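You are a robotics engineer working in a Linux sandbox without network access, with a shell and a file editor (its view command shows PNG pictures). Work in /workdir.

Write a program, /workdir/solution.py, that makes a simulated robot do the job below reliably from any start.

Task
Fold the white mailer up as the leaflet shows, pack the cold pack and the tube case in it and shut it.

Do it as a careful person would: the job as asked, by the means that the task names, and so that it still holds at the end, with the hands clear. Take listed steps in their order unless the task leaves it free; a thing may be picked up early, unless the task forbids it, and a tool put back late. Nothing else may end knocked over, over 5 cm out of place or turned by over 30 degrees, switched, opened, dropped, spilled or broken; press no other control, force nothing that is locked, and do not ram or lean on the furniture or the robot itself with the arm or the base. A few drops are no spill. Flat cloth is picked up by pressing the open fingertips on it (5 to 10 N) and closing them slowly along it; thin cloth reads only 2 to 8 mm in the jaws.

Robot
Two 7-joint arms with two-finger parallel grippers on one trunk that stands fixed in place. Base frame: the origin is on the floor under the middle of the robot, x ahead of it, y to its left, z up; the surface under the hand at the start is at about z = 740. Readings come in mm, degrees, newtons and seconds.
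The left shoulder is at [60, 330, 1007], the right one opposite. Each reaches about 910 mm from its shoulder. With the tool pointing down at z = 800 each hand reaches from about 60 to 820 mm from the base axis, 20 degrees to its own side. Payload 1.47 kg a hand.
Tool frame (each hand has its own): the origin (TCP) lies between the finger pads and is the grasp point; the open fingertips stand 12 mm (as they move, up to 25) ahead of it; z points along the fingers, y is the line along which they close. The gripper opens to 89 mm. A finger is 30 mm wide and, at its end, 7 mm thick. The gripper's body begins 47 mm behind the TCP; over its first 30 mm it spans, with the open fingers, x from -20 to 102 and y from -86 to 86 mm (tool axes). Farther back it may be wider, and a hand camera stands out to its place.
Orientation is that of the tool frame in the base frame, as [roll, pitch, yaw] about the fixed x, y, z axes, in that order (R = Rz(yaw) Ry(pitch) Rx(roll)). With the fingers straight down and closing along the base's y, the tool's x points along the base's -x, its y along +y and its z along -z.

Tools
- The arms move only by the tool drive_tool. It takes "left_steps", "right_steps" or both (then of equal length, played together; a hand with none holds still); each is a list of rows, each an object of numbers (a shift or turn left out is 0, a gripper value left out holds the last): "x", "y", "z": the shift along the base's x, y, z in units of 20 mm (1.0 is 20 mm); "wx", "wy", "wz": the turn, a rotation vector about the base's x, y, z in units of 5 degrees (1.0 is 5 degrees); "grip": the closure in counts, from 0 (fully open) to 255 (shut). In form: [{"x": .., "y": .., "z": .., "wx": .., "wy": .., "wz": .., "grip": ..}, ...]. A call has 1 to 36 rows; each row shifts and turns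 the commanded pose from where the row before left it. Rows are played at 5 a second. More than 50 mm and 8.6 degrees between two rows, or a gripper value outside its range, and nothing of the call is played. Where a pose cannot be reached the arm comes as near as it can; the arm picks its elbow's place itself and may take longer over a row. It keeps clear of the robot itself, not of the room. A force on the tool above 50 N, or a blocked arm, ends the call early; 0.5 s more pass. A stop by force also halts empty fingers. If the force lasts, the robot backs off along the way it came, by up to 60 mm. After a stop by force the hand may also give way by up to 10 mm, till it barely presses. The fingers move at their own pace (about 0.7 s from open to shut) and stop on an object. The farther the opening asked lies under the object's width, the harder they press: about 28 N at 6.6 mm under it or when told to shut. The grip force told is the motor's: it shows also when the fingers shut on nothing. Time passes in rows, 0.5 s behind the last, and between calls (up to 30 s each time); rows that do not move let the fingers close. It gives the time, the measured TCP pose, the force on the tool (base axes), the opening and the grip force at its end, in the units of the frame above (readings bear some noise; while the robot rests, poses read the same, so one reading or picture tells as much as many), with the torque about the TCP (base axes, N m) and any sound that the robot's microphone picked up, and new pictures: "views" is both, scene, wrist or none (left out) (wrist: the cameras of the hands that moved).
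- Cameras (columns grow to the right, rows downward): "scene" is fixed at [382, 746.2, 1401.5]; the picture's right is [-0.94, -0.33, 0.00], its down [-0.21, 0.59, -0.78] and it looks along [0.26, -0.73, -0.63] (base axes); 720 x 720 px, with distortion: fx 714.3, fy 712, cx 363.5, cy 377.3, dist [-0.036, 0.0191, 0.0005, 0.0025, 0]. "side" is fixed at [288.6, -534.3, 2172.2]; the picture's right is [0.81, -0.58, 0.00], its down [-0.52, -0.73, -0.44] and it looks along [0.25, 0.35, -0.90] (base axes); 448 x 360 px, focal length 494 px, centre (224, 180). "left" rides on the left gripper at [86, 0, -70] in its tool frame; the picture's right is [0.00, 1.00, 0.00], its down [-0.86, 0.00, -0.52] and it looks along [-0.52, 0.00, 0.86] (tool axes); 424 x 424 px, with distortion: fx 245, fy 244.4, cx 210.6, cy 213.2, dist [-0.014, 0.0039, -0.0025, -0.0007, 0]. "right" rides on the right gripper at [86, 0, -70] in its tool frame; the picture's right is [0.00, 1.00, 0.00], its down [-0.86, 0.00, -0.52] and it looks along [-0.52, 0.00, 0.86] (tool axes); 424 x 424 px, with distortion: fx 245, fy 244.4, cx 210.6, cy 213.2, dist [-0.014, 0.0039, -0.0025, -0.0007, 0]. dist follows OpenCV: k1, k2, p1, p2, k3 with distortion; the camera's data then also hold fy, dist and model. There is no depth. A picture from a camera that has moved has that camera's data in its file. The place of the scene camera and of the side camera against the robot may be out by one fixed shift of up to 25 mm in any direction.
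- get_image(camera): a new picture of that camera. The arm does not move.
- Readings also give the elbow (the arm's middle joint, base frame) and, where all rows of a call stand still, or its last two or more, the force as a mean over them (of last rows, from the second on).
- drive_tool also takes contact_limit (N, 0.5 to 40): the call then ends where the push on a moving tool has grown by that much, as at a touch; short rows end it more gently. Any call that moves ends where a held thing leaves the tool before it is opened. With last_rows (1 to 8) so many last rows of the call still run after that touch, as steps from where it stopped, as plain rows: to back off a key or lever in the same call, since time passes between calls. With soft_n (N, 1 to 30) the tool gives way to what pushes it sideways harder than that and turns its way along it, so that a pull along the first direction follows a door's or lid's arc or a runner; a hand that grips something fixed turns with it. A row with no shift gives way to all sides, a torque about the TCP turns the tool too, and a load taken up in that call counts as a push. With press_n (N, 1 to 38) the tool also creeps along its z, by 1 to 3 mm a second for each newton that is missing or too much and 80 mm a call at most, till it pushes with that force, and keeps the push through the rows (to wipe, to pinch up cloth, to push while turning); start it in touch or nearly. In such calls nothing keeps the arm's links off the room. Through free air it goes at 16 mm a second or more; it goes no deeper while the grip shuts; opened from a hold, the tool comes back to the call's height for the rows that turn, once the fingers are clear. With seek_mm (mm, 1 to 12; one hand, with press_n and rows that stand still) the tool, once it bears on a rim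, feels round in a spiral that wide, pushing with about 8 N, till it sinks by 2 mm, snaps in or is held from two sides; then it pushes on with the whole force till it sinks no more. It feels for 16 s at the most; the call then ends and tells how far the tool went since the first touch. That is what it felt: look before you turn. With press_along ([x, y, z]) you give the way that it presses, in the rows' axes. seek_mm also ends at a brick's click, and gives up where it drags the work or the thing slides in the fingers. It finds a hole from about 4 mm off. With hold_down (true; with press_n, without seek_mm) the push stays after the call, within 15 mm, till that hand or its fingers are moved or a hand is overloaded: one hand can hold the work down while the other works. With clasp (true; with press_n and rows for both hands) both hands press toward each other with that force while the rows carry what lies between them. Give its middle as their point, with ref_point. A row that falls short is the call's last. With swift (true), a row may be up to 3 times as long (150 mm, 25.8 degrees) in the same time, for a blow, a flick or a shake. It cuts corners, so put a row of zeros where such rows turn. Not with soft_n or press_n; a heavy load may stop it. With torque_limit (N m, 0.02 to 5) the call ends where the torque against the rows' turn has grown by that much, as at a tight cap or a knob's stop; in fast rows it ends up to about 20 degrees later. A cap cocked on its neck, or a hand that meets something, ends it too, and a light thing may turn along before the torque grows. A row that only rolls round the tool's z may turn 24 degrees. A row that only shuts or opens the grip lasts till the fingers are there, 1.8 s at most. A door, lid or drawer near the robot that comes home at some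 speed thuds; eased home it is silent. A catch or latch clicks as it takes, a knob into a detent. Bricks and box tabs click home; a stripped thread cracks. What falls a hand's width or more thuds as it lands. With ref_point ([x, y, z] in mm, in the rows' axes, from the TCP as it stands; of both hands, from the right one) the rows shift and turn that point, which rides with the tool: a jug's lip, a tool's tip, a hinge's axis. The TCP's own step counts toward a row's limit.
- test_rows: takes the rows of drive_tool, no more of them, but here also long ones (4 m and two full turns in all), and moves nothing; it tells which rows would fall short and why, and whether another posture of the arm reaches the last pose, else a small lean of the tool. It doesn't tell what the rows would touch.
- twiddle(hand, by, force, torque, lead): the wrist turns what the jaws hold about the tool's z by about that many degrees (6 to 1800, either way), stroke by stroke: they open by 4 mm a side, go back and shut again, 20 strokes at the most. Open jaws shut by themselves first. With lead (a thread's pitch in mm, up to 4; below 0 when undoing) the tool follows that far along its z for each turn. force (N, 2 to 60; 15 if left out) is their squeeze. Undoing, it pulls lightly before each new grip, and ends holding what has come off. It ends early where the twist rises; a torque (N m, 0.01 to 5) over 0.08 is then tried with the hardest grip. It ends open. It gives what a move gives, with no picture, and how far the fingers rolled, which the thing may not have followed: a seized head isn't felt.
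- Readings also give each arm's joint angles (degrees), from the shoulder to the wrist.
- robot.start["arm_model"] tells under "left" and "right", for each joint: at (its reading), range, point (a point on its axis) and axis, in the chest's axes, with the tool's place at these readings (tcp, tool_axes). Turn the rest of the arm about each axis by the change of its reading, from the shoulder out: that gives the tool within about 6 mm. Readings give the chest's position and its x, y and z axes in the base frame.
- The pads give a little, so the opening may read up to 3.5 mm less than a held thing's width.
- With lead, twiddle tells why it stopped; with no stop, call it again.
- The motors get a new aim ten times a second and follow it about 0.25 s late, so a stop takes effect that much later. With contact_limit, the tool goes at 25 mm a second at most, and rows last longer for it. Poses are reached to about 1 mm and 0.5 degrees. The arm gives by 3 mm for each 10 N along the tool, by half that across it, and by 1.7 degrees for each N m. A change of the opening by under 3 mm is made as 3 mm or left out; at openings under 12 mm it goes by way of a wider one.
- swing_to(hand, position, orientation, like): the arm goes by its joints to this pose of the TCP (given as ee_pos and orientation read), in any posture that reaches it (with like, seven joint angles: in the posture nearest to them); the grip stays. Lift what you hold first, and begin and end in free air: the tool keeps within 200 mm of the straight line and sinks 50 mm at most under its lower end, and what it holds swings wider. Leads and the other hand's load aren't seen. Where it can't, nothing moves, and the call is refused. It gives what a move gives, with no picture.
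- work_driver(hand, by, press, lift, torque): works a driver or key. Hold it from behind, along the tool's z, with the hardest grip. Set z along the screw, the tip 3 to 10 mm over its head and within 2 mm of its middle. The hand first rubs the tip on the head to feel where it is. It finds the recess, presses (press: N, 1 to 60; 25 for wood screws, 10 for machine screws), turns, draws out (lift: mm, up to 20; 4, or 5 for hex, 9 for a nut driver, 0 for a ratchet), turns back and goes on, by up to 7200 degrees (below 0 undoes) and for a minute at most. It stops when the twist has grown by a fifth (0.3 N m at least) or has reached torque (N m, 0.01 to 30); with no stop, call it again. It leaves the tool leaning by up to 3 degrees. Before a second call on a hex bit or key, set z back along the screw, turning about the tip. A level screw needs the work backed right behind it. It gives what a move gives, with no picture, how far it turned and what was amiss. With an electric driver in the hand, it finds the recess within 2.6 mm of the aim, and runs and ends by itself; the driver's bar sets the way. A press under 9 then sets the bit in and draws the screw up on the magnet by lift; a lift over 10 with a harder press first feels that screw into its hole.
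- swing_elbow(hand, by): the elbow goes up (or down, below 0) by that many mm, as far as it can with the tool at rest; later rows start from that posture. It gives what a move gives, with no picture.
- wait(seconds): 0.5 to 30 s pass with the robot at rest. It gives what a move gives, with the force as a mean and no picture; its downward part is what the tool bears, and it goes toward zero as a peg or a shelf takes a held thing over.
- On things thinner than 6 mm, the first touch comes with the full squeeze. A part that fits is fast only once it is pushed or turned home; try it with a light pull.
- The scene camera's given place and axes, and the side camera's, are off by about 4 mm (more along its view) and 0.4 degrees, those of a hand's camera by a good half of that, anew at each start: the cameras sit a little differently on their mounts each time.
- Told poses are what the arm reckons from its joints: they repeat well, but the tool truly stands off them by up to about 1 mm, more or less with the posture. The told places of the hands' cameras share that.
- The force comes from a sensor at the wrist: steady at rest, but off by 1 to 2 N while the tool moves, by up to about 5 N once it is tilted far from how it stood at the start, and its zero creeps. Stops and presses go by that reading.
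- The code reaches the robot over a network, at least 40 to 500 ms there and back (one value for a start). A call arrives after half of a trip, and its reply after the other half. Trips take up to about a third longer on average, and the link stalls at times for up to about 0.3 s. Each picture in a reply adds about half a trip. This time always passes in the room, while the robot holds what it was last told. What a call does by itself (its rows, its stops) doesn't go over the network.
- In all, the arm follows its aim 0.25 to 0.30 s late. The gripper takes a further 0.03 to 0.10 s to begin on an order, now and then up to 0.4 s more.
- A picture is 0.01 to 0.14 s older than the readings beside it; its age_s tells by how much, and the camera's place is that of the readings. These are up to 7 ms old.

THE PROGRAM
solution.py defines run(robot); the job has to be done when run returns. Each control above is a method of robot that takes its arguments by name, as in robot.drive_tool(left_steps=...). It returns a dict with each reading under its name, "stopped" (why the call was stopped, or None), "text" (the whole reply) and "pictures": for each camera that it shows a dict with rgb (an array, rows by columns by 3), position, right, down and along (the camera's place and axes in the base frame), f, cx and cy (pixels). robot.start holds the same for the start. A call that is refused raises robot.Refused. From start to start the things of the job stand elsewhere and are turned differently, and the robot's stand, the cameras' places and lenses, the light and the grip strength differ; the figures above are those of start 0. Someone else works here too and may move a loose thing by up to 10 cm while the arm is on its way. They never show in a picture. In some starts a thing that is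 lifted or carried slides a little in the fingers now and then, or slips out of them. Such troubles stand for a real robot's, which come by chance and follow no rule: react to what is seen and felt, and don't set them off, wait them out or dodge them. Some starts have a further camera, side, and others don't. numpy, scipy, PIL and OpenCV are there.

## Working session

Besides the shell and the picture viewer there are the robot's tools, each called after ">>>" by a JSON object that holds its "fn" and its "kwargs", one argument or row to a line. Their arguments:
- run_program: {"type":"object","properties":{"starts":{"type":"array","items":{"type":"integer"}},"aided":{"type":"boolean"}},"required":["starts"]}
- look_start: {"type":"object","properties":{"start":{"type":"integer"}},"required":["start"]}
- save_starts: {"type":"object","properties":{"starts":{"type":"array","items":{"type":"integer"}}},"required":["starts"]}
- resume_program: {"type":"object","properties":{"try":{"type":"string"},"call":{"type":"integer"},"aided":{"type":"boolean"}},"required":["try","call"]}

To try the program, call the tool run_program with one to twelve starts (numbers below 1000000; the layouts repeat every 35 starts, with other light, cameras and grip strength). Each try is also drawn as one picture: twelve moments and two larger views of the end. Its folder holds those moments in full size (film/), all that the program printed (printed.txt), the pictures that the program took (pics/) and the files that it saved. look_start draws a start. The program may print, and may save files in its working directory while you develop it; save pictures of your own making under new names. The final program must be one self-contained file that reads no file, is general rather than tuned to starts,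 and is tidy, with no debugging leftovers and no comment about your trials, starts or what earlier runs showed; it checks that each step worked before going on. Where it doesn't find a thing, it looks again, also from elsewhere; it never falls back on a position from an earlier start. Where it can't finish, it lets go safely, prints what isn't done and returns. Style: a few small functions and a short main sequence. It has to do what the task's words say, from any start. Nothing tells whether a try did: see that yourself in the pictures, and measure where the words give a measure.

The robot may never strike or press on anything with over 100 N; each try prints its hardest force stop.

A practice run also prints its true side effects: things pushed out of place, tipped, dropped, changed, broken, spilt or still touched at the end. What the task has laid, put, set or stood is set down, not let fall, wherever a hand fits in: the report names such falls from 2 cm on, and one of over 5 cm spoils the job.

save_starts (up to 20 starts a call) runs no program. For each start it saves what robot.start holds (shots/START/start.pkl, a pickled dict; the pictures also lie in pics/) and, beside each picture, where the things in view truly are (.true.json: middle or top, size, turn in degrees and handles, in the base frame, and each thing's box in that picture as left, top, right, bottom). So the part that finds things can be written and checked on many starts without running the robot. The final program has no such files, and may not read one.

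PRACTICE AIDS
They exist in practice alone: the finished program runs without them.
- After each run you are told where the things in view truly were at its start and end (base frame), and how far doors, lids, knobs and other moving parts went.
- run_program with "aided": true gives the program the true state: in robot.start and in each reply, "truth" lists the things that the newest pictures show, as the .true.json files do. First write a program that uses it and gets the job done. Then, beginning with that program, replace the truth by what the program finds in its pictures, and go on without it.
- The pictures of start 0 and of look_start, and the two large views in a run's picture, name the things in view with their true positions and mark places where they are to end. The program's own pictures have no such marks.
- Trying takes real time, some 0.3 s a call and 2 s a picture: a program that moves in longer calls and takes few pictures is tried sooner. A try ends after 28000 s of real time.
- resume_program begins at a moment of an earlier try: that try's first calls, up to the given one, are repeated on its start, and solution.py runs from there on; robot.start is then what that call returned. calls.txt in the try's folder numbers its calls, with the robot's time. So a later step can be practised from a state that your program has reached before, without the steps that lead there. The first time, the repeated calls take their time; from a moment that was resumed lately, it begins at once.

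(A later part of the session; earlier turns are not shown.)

```bash
cd /workdir; ls; ls w; wc -l w/sol.py
```

```text
pics
runs
shots
solution.py
start0
w
a.png
avg.npy
build.sh
cl.sh
dev.py
ed.py
ev.py
extra.py
extra_pinch.py
extra_roll.py
geo.py
grip.py
kin.py
lg.sh
lib0.py
lib1.py
lint.py
m.png
mont.py
o2.py
off.py
ortho1.py
setup.py
sol.py
sol_v1.py
sol_v2.py
sol_v3.py
sol_v4.py
sol_v5.py
summ.py
t1.py
t2.py
t3.py
t4.py
t5.py
t6.py
t7.py
t8.py
t9.py
tr.sh
vf.py
vi.py
vis.py
1322 w/sol.py
```

```bash
cd /workdir; sed -n 1,480p w/sol.py
```

```text
"""Folds the flat mailer, packs the cold pack and the tube case in it and shuts the lid.

Mailer axes: u along the long walls, v from the front wall to the lid, z up from the table.
A side is 1 for the left hand and -1 for the right; once the lid faces the robot, u * side is that hand's end.
Lengths are in mm, angles in degrees, forces in N.
"""
import contextlib
import copy
import re
from typing import NamedTuple

import cv2
import numpy as np
from scipy.ndimage import distance_transform_edt, map_coordinates
from scipy.spatial.transform import Rotation

TABLE = 740.0
BEAM = 162.0  # the front of the robot's own cross-beam, whose top is level with the table
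CARD = 3.0
TABS = 2
TIP = 24.0
FULL_GAP = 88.8
SIDES = {1: 'left', -1: 'right'}
ITEMS = {'cold pack': (104, 55, 17), 'tube case': (125, 48, 22)}
ROUNDING = (3, 2.8, 4.5)
HINGE = np.array((54, 64.3))  # v and z of the lid's crease
X, Y, Z = np.eye(3)


class Trouble(Exception):
    """A step did not turn out as it should."""


def require(condition, otherwise):
    if not condition:
        raise Trouble(otherwise)


# ---------------------------------------------------------------- geometry

def vec(*a):
    return np.array(a, float)


def sin(a):
    return np.sin(np.radians(a))


def cos(a):
    return np.cos(np.radians(a))


def wrap(a):
    return (a + 180) % 360 - 180


def turn(axis, angle):
    x, y, z = axis
    k = vec((0, -z, y), (z, 0, -x), (-y, x, 0))
    return np.eye(3) + sin(angle) * k + (1 - cos(angle)) * k @ k


def from_rotvec(w):
    return Rotation.from_rotvec(np.radians(w)).as_matrix()


def to_rotvec(R):
    return np.degrees(Rotation.from_matrix(R).as_rotvec())


def pointing(fingers, camera):
    return np.c_[camera, np.cross(fingers, camera), fingers]


def tool(side, lean=0, ahead=0, camera=0):
    """Fingers down, the camera swung from ahead toward the hand's own side, the body leaned outward and ahead."""
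    return turn(Y, ahead) @ turn(X, -side * lean) @ pointing(-Z, vec(cos(camera), side * sin(camera), 0))


class Frame:
    """A place and heading on the table."""

    def __init__(self, x, y, yaw):
        self.x, self.y, self.yaw = x, y, yaw
        self.origin, self.R = vec(x, y, TABLE), turn(Z, yaw)

    def __call__(self, u, v, z):
        return self.origin + self.along(u, v, z)

    def along(self, u, v, z=0):
        return self.R @ vec(u, v, z)

    def local(self, point):
        return (point - self.origin) @ self.R

    def tool(self, side, lean=0, ahead=0, camera=0):
        return turn(Z, self.yaw - 90) @ tool(side, lean, ahead, camera)

    def toward(self, other, steps):
        change = vec(other.x - self.x, other.y - self.y, wrap(other.yaw - self.yaw))
        return [Frame(*(vec(self.x, self.y, self.yaw) + change * f)) for f in np.linspace(0, 1, steps + 1)]


def blank_panels():
    """name -> (parent, point on its crease, outward direction, outline), as the blank lies flat."""
    def mirrored(points, su, sv=1):
        return [(su * u, sv * v) for u, v in points]

    def strip(half, a, b):
        return [(-half, a), (half, a), (half, b), (-half, b)]

    flap = [(77, 221.5), (77, 260), (74, 268.5), (67.5, 275), (59, 278)]
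    ear = [(90, 56.5), (138.7, 56.5), (138.7, 98), (115, 114), (90, 114)]
    wing = [(82, 119), (100, 124), (120, 140), (135, 162), (135, 197), (82, 215)]
    roll = (('outer wall', 93.2, 156.4, 55, 55), ('wall top', 156.4, 163.1, 51, 51),
            ('inner wall', 163.1, 223.3, 51, 48.5))
    panels = {
        'floor': (None, None, None, strip(93, -54, 54)),
        'front wall': ('floor', (0, -54), (0, -1), strip(90, -54, -116.5)),
        'back wall': ('floor', (0, 54), (0, 1), strip(90, 54, 116.8)),
        'lid': ('back wall', (0, 116.8), (0, 1), strip(82, 116.8, 221.5)),
        'flap': ('lid', (0, 221.5), (0, 1), flap + mirrored(flap, -1)),
    }
    for s, side in SIDES.items():
        panels[f'{side} front ear'] = 'front wall', (90 * s, 0), (s, 0), mirrored(ear, s, -1)
        panels[f'{side} back ear'] = 'back wall', (90 * s, 0), (s, 0), mirrored(ear, s)
        panels[f'{side} wing'] = 'lid', (82 * s, 0), (s, 0), mirrored(wing, s)
        parent = 'floor'
        for part, a, b, wide, narrow in roll:
            outline = [(a, wide), (b, narrow), (b, -narrow), (a, -wide)]
            panels[f'{side} {part}'] = parent, (a * s, 0), (s, 0), mirrored(outline, s)
            parent = f'{side} {part}'
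    return panels


PANELS = blank_panels()


def slabs(frame, angles):
    """The corners of both faces of every panel in the base frame, with the creases at these angles."""
    poses, corners = {}, []
    for name, (parent, crease, out, outline) in PANELS.items():
        R, t = poses.get(parent, (frame.R, frame(0, 0, CARD / 2)))
        if angles.get(name):
            Q, p = turn((out[1], -out[0], 0), angles[name]), vec(*crease, 0)
            R, t = R @ Q, t + R @ (p - Q @ p)
        poses[name] = R, t
        middle = np.array(outline) @ R[:, :2].T + t
        corners.append(np.r_[middle - R[:, 2] * CARD / 2, middle + R[:, 2] * CARD / 2])
    return corners


def block(middle, R, size):
    signs = [(a, b, c) for a in (-1, 1) for b in (-1, 1) for c in (-1, 1)]
    return middle + (np.array(signs) * size / 2) @ R.T


# ---------------------------------------------------------------- vision

CELL = 4
GRID = np.dstack(np.meshgrid(np.arange(120, 1040, CELL), np.arange(-780, 820, CELL), [TABLE], indexing='ij'))


def paint(canvas, pixels):
    hull = cv2.convexHull(np.clip(pixels, -4000, 4000).astype(np.float32))
    cv2.fillConvexPoly(canvas, np.round(hull * 16).astype(np.int32), 1, shift=4)


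def cells(points):
    """Column and row in GRID of points."""
    return ((points - GRID[0, 0]) / CELL)[..., 1::-1]


def balanced(rgb):
    """Brightness and the shares of red, green and blue, with the cast taken out by the green table's known colour."""
    def split(rgb):
        return rgb.mean(2), *(rgb.transpose(2, 0, 1) / (rgb.mean(2) + 10))

    rgb = cv2.GaussianBlur(np.asarray(rgb, np.float32), (0, 0), 0.7)
    light, r, g, b = split(rgb)
    tint = cv2.blur(g - (r + b) / 2, (5, 5)) * (light > 55)
    return split(rgb * vec(126, 152, 138) / np.median(rgb[tint > np.percentile(tint, 95) - 0.06], 0))


class Picture:
    """A hand camera's picture with its geometry and with how much each pixel looks like table, floor or card."""

    def __init__(self, data, error):
        self.error = error
        self.position = np.array(data['position'], float)
        self.axes = np.array([data['right'], data['down'], data['along']], float)
        self.focal, self.centre = vec(data['f'], data.get('fy', data['f'])), vec(data['cx'], data['cy'])
        self.dist = np.array(data.get('dist', np.zeros(5)), float)
        light, r, g, b = balanced(data['rgb'])
        green = g - (r + b) / 2
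        black = light < np.where(cv2.blur(green, (3, 3)) > 0.09, 26, 42)
        gripper = black | (np.arange(len(light))[:, None] > self.centre[1] + 0.62 * self.focal[1])
        self.table = np.clip(green / 0.135, 0, 1) * ~gripper
        self.ground = np.where(gripper, np.nan, np.maximum(self.table, np.clip((b - r - 0.1) / 0.2, 0, 1)))
        self.card = np.nan_to_num(1 - self.ground) * (light > 90) * (r - b < 0.25)
        self.colours = {'cold pack': (g - r > 0.3) & (b - g > 0.22) & ~gripper,
                        'tube case': (r - g > 0.35) & (g - b > 0.2) & ~gripper}

    def project(self, points):
        """Pixels of points; error is how far the camera is off its told pose (shift and turn, own axes)."""
        p = ((points - self.position) @ self.axes.T - self.error[:3]) @ from_rotvec(self.error[3:])
        flat = p[..., :2] / np.maximum(p[..., 2:], 15)
        near = np.clip(flat, -1.1, 1.1)
        k1, k2, p1, p2, k3 = self.dist
        r = (near ** 2).sum(-1, keepdims=True)
        bent = flat * (1 + r * (k1 + r * (k2 + r * k3))) + 2 * near * (near @ vec(p2, p1))[..., None] + r * vec(p2, p1)
        return bent * self.focal + self.centre

    def sample(self, layer, pixels, outside=0.0):
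        return map_coordinates(layer.astype(np.float32), [pixels[..., 1], pixels[..., 0]], order=1, cval=outside)

    def from_above(self, layer, height=0):
        return self.sample(layer, self.project(GRID + Z * height))

    def cover(self, solids):
        mask = np.zeros(self.table.shape, np.uint8)
        for corners in solids:
            paint(mask, self.project(corners))
        return mask

    def silhouette(self, solids):
        """Points along the outline of convex solids, each as a share t of the way from corner i to corner j."""
        corners, first = np.concatenate(solids), np.cumsum([0] + [len(s) for s in solids])
        pixels = np.clip(self.project(corners), -4000, 4000).astype(np.float32)
        hulls = [cv2.convexHull(pixels[a:b], returnPoints=False)[:, 0] + a for a, b in zip(first, first[1:])]
        i, j = np.concatenate(hulls), np.concatenate([np.roll(hull, -1) for hull in hulls])
        counts = np.minimum(np.linalg.norm(pixels[j] - pixels[i], axis=1) // 4, 200).astype(int)
        t = np.concatenate([(np.arange(n) + 0.5) / max(n, 1) for n in counts])[:, None]
        i, j = np.repeat(i, counts), np.repeat(j, counts)
        at, edge = self.project(corners[i] * (1 - t) + corners[j] * t), pixels[j] - pixels[i]
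        normal = edge[:, ::-1] * (1, -1) / np.linalg.norm(edge, axis=1, keepdims=True)
        beyond = at[:, None] + vec(2, 4, 6)[:, None] * normal[:, None]
        free = self.sample(self.cover(solids), beyond, 1).sum(1) < 0.2
        return [a[free] for a in (i, j, t, at, normal)]

    def match(self, solids, reach):
        """Those silhouette points where the ground begins within reach pixels, and where it does."""
        i, j, t, at, normal = self.silhouette(solids)
        offsets = np.arange(-reach - 4, reach + 5)
        profiles = self.sample(self.ground, at[:, None] + offsets[:, None] * normal[:, None], np.nan)
        windows = np.lib.stride_tricks.sliding_window_view(profiles, 9, axis=1)
        step = np.nan_to_num(windows[..., 5:].mean(-1) - windows[..., :4].mean(-1))
        best = np.argmax(step - 0.3 * np.abs(offsets[4:-4]) / (reach + 1), axis=1)
        window = windows[np.arange(len(best)), best]
        low, high = window[:, :2].mean(1), window[:, -2:].mean(1)
        share = np.clip((window[:, 2:7] - low[:, None]) / np.maximum(high - low, 0.1)[:, None], 0, 1)
        found = at + normal * (offsets[4:-4][best] + 2.5 - share.sum(1))[:, None]
        good = (high - low > 0.33) & (high > 0.7) & np.isfinite(found[:, 0])
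        return [a[good] for a in (i, j, t, normal, found)]


def fit(model, guess, spread, pictures, reaches=(16, 12, 8, 4, 3)):
    """Adjusts guess till the silhouettes of the solids model(guess) lie on those in the pictures.

    Returns the values, their uncertainties and how many silhouette points agree with them.
    """
    guess, spread = np.array(guess, float), np.array(spread, float)
    values = guess.copy()

    def misses(values):
        corners = np.concatenate(model(values))
        return np.concatenate([((p.project(corners[i] * (1 - t) + corners[j] * t) - found) * normal).sum(1)
                               for p, (i, j, t, normal, found) in zip(pictures, matches)])

    for reach in reaches:
        solids = model(values)
        matches = [p.match(solids, reach) for p in pictures]
        miss, step = misses(values), np.zeros(len(values))
        J = np.stack([(misses(values + d) - miss) / 0.05 for d in np.eye(len(values)) * 0.05], 1)
        for scale in reach / vec(1, 2, 3, 3):
            weight = 0.25 / (1 + ((miss + J @ step) / scale) ** 2) ** 2
            H = J.T @ (J * weight[:, None]) + np.diag(spread ** -2)
            step = np.linalg.solve(H, (guess - values) / spread ** 2 - J.T @ (weight * miss))
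        values = values + step
    return values, np.sqrt(np.diag(np.linalg.inv(H))), int((np.abs(misses(values)) < 1.5).sum())


def bare_share(pictures, solids, apart_from=(), layer='table'):
    """How much of what these solids would hide is seen to be bare."""
    shown = []
    for p in pictures:
        inside = cv2.erode(p.cover(solids), np.ones((3, 3))) > cv2.dilate(p.cover(apart_from), np.ones((3, 3)))
        shown.append(getattr(p, layer)[inside] > 0.7)
    shown = np.concatenate(shown)
    return shown.sum() / max(shown.size, 30)


def search(pictures, near, angles, span):
    """The place and heading that explain the card in the pictures best, within span degrees and 4 mm for each."""
    too_far = np.linalg.norm(GRID - near.origin, axis=2) > 4 * span
    views = [(p.position, p.from_above(p.card - p.table)) for p in pictures]
    best_score, best = -np.inf, None
    for yaw in near.yaw + np.arange(-span, span, 4):
        score, solids = -10.0 * too_far, slabs(Frame(near.x, near.y, yaw), angles)
        for eye, view in views:
            shape = np.zeros((181, 181), np.float32)
            for corners in solids:
                shadow = eye + (corners - eye) * (TABLE - eye[2]) / (corners[:, 2:] - eye[2])
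                paint(shape, cells(shadow) - cells(near.origin) + 90)
            rim = cv2.dilate(shape, np.ones((15, 15))) - shape
            score = score + cv2.filter2D(view, -1, shape / shape.sum() - 0.7 * rim / rim.sum(),
                                         borderType=cv2.BORDER_CONSTANT)
        if score.max() > best_score:
            best_score, best = score.max(), Frame(*GRID[np.unravel_index(score.argmax(), score.shape)][:2], yaw)
    return best


def table_edge(pictures):
    """The x of the table's front edge."""
    table = np.max([p.from_above(p.table) for p in pictures], 0)
    table = table[:, np.abs(GRID[0, :, 1]) < 450]
    begins = np.argmax(cv2.blur(table, (1, 7)) > 0.8, 0)
    require((begins > 8).any(), 'the edge of the table is not to be seen')
    first = np.sort(begins[begins > 8])[(begins > 8).sum() // 4]
    clear = table[first - 8:first + 3, np.abs(begins - first) <= 1]
    low, high = np.median(clear[:2]), np.median(clear[-2:])
    return GRID[first + 2, 0, 0] + CELL * (0.5 - np.median(np.clip((clear - low) / (high - low), 0, 1).sum(0)))


def fit_item(picture, name, placed, guess, spread):
    """Fits the item to the patch of its colour; placed(values) gives its middle and its axes."""
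    def model(values):
        return [block(*placed(values), vec(*ITEMS[name]) - ROUNDING)]

    near = cv2.dilate(picture.cover(model(guess)), np.ones((41, 41)))
    patch = cv2.morphologyEx(picture.colours[name] * near, cv2.MORPH_OPEN, np.ones((2, 2)), anchor=(0, 0))
    patch = picture.colours[name] * cv2.dilate(patch, np.ones((3, 3)))
    require(patch.sum() > 30, f'the {name} is not where it should be')
    mask = np.zeros(patch.shape, np.float32)
    paint(mask, np.argwhere(patch)[:, ::-1])
    picture = copy.copy(picture)
    picture.ground = picture.ground * 0 + 1 - cv2.GaussianBlur(mask, (0, 0), 0.7)
    return fit(model, guess, spread, [picture], (20, 12, 6, 4))[0]


def find_item(pictures, name, edge, level=0):
    """Where the item lies, level above the table, by the picture that shows most of it; None if none does."""
    length, width, height = ITEMS[name]
    seen = []
    for p in pictures:
        patch = (p.from_above(p.colours[name], level + height) > 0.3) & (GRID[..., 0] > edge - 30)
        patch = cv2.morphologyEx(patch.astype(np.uint8), cv2.MORPH_CLOSE, np.ones((5, 5)))
        for outline in cv2.findContours(patch, cv2.RETR_EXTERNAL, cv2.CHAIN_APPROX_NONE)[0]:
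            (x, y), (a, b), yaw = cv2.minAreaRect(GRID[outline[:, 0, 1], outline[:, 0, 0], :2].astype(np.float32))
            misfit = abs(max(a, b) - length) + abs(min(a, b) - width)
            if misfit < 70:
                seen.append((misfit, (x, y, yaw + 90 * (b > a)), p))
    if not seen:
        return None
    _, guess, picture = min(seen, key=lambda s: s[0])
    return Frame(*fit_item(picture, name, lambda v: (vec(v[0], v[1], TABLE + level + height / 2), turn(Z, v[2])),
                           guess, (8, 8, 6)))


# ---------------------------------------------------------------- motion

class Pose(NamedTuple):
    """Where the shut fingertips would be, the tool's axes, and the opening (None keeps it)."""
    tip: np.ndarray
    R: np.ndarray
    gap: float = None

    def moved(self, by):
        return self._replace(tip=self.tip + by)


def fingertips(point, R, gap):
    """The pose that has the middle between the fingertips at point; they draw back as they open."""
    return Pose(point + R[:, 2] * (54.7 - np.sqrt(55 ** 2 - (gap / 2 - 8.9) ** 2)), R, gap)


def resting(point, R):
    """The pose in which the lowest corner of the shut fingertips is level with point."""
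    return Pose(point + Z * (15 * abs(R[2, 0]) + 7 * abs(R[2, 1])), R, 0)


class Link:
    """The robot, its latest readings and the count of the clicks it has heard."""

    def __init__(self, robot):
        self.robot, self.readings, self.clicks = robot, dict(robot.start), 0

    def call(self, control, **arguments):
        try:
            reply = getattr(self.robot, control)(**arguments)
        except self.robot.Refused as refusal:
            raise Trouble(refusal) from refusal
        self.readings.update(reply)
        self.clicks += ' '.join(re.findall(r'heard:.*', reply['text'])).count('click')
        return reply


class Hand:
    def __init__(self, link, side):
        self.link, self.side, self.name = link, side, SIDES[side]
        self.shoulder = vec(60, 330 * side, TABLE)
        self.camera_error = np.zeros(6)
        self.resync()

    def read(self, what):
        return np.array(self.link.readings[f'{self.name}_{what}'], float)

    def grips(self, width):
        return max(width - 4, 1) < self.read('grip_width') < width + 2.5 and self.read('grasp_force') > 8

    def resync(self):
        """Takes the measured pose as the commanded one."""
        R = Rotation.from_euler('xyz', self.read('orientation'), degrees=True).as_matrix()
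        self.aim = Pose(self.read('ee_pos') + R[:, 2] * TIP, R)

    def go(self, *poses, **options):
        return drive({self: poses}, **options)

    def shift(self, by, **options):
        return self.go(self.aim.moved(by), **options)

    def set_gap(self, gap):
        self.go(self.aim._replace(gap=gap), rows=5)

    def bear_down(self, force):
        self.go(self.aim, rows=5, press_n=force, hold_down=True, press_along=[0, 0, -1])

    def swing(self, pose, lean=0, camera=0, flipped=False):
        """Goes to pose with the elbow up; a flipped wrist leaves more room close to the shoulder."""
        away = pose.tip - self.shoulder
        inward = np.degrees(np.arctan2(-self.side * away[1], away[0]))
        like = vec(inward, 0, 0, 125, 1.3 * lean, 60, inward + camera - 1.3 * lean)
        if flipped:
            like[4:] = like[4] - 180, -like[5], like[6] + 180
        try:
            reply = self.link.call(
                'swing_to', hand=self.name, position=(pose.tip - pose.R[:, 2] * TIP).tolist(), like=like.tolist(),
                orientation=Rotation.from_matrix(pose.R).as_euler('xyz', degrees=True).tolist())
        except Trouble:
            self.go(pose)
            return
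        self.resync()
        require(not reply['stopped'], reply['stopped'])
        self.aim = pose._replace(gap=None)

    def reaching(self, point, R):
        """R, leaned toward the shoulder by as much as it takes to reach point."""
        away = (point - self.shoulder) * (1, 1, 0)
        far = np.linalg.norm(away)
        reach = 707 - (point[2] - TABLE + 47) ** 2 / 1250
        return turn(np.cross(away / far, Z), np.clip((far - reach) / 4.4, 0, 35)) @ R

    def within_reach(self, pose):
        return pose._replace(R=self.reaching(pose.tip, pose.R))

    def picture(self):
        reply = self.link.call('get_image', camera=self.name)
        return Picture(reply['pictures'][self.name], self.camera_error)


def in_between(paths, step, rows):
    """Splits each hand's path into poses one row apart, in step with the other hand's."""
    ways = {hand: [hand.aim] for hand in paths}
    for targets in zip(*paths.values()):
        legs = [(way, way[-1], to, to_rotvec(to.R @ way[-1].R.T)) for way, to in zip(ways.values(), targets)]
        n = max(max(np.linalg.norm(b.tip - a.tip) / step, np.linalg.norm(w) / 8) for _, a, b, w in legs)
        for f in np.linspace(0, 1, max(rows, int(np.ceil(n - 1e-6))) + 1)[1:]:
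            for way, a, b, w in legs:
                way.append(Pose(a.tip + (b.tip - a.tip) * f, from_rotvec(w * f) @ a.R, b.gap))
    return {hand: way[1:] for hand, way in ways.items()}


def row(a, b):
    shift = b.tip - a.tip - (b.R - a.R)[:, 2] * TIP
    values = dict(zip(('x', 'y', 'z', 'wx', 'wy', 'wz'), np.r_[shift / 20, to_rotvec(b.R @ a.R.T) / 5].tolist()))
    if b.gap is not None:
        values['grip'] = int(round(255 * (1 - b.gap / FULL_GAP)))
    return values
```

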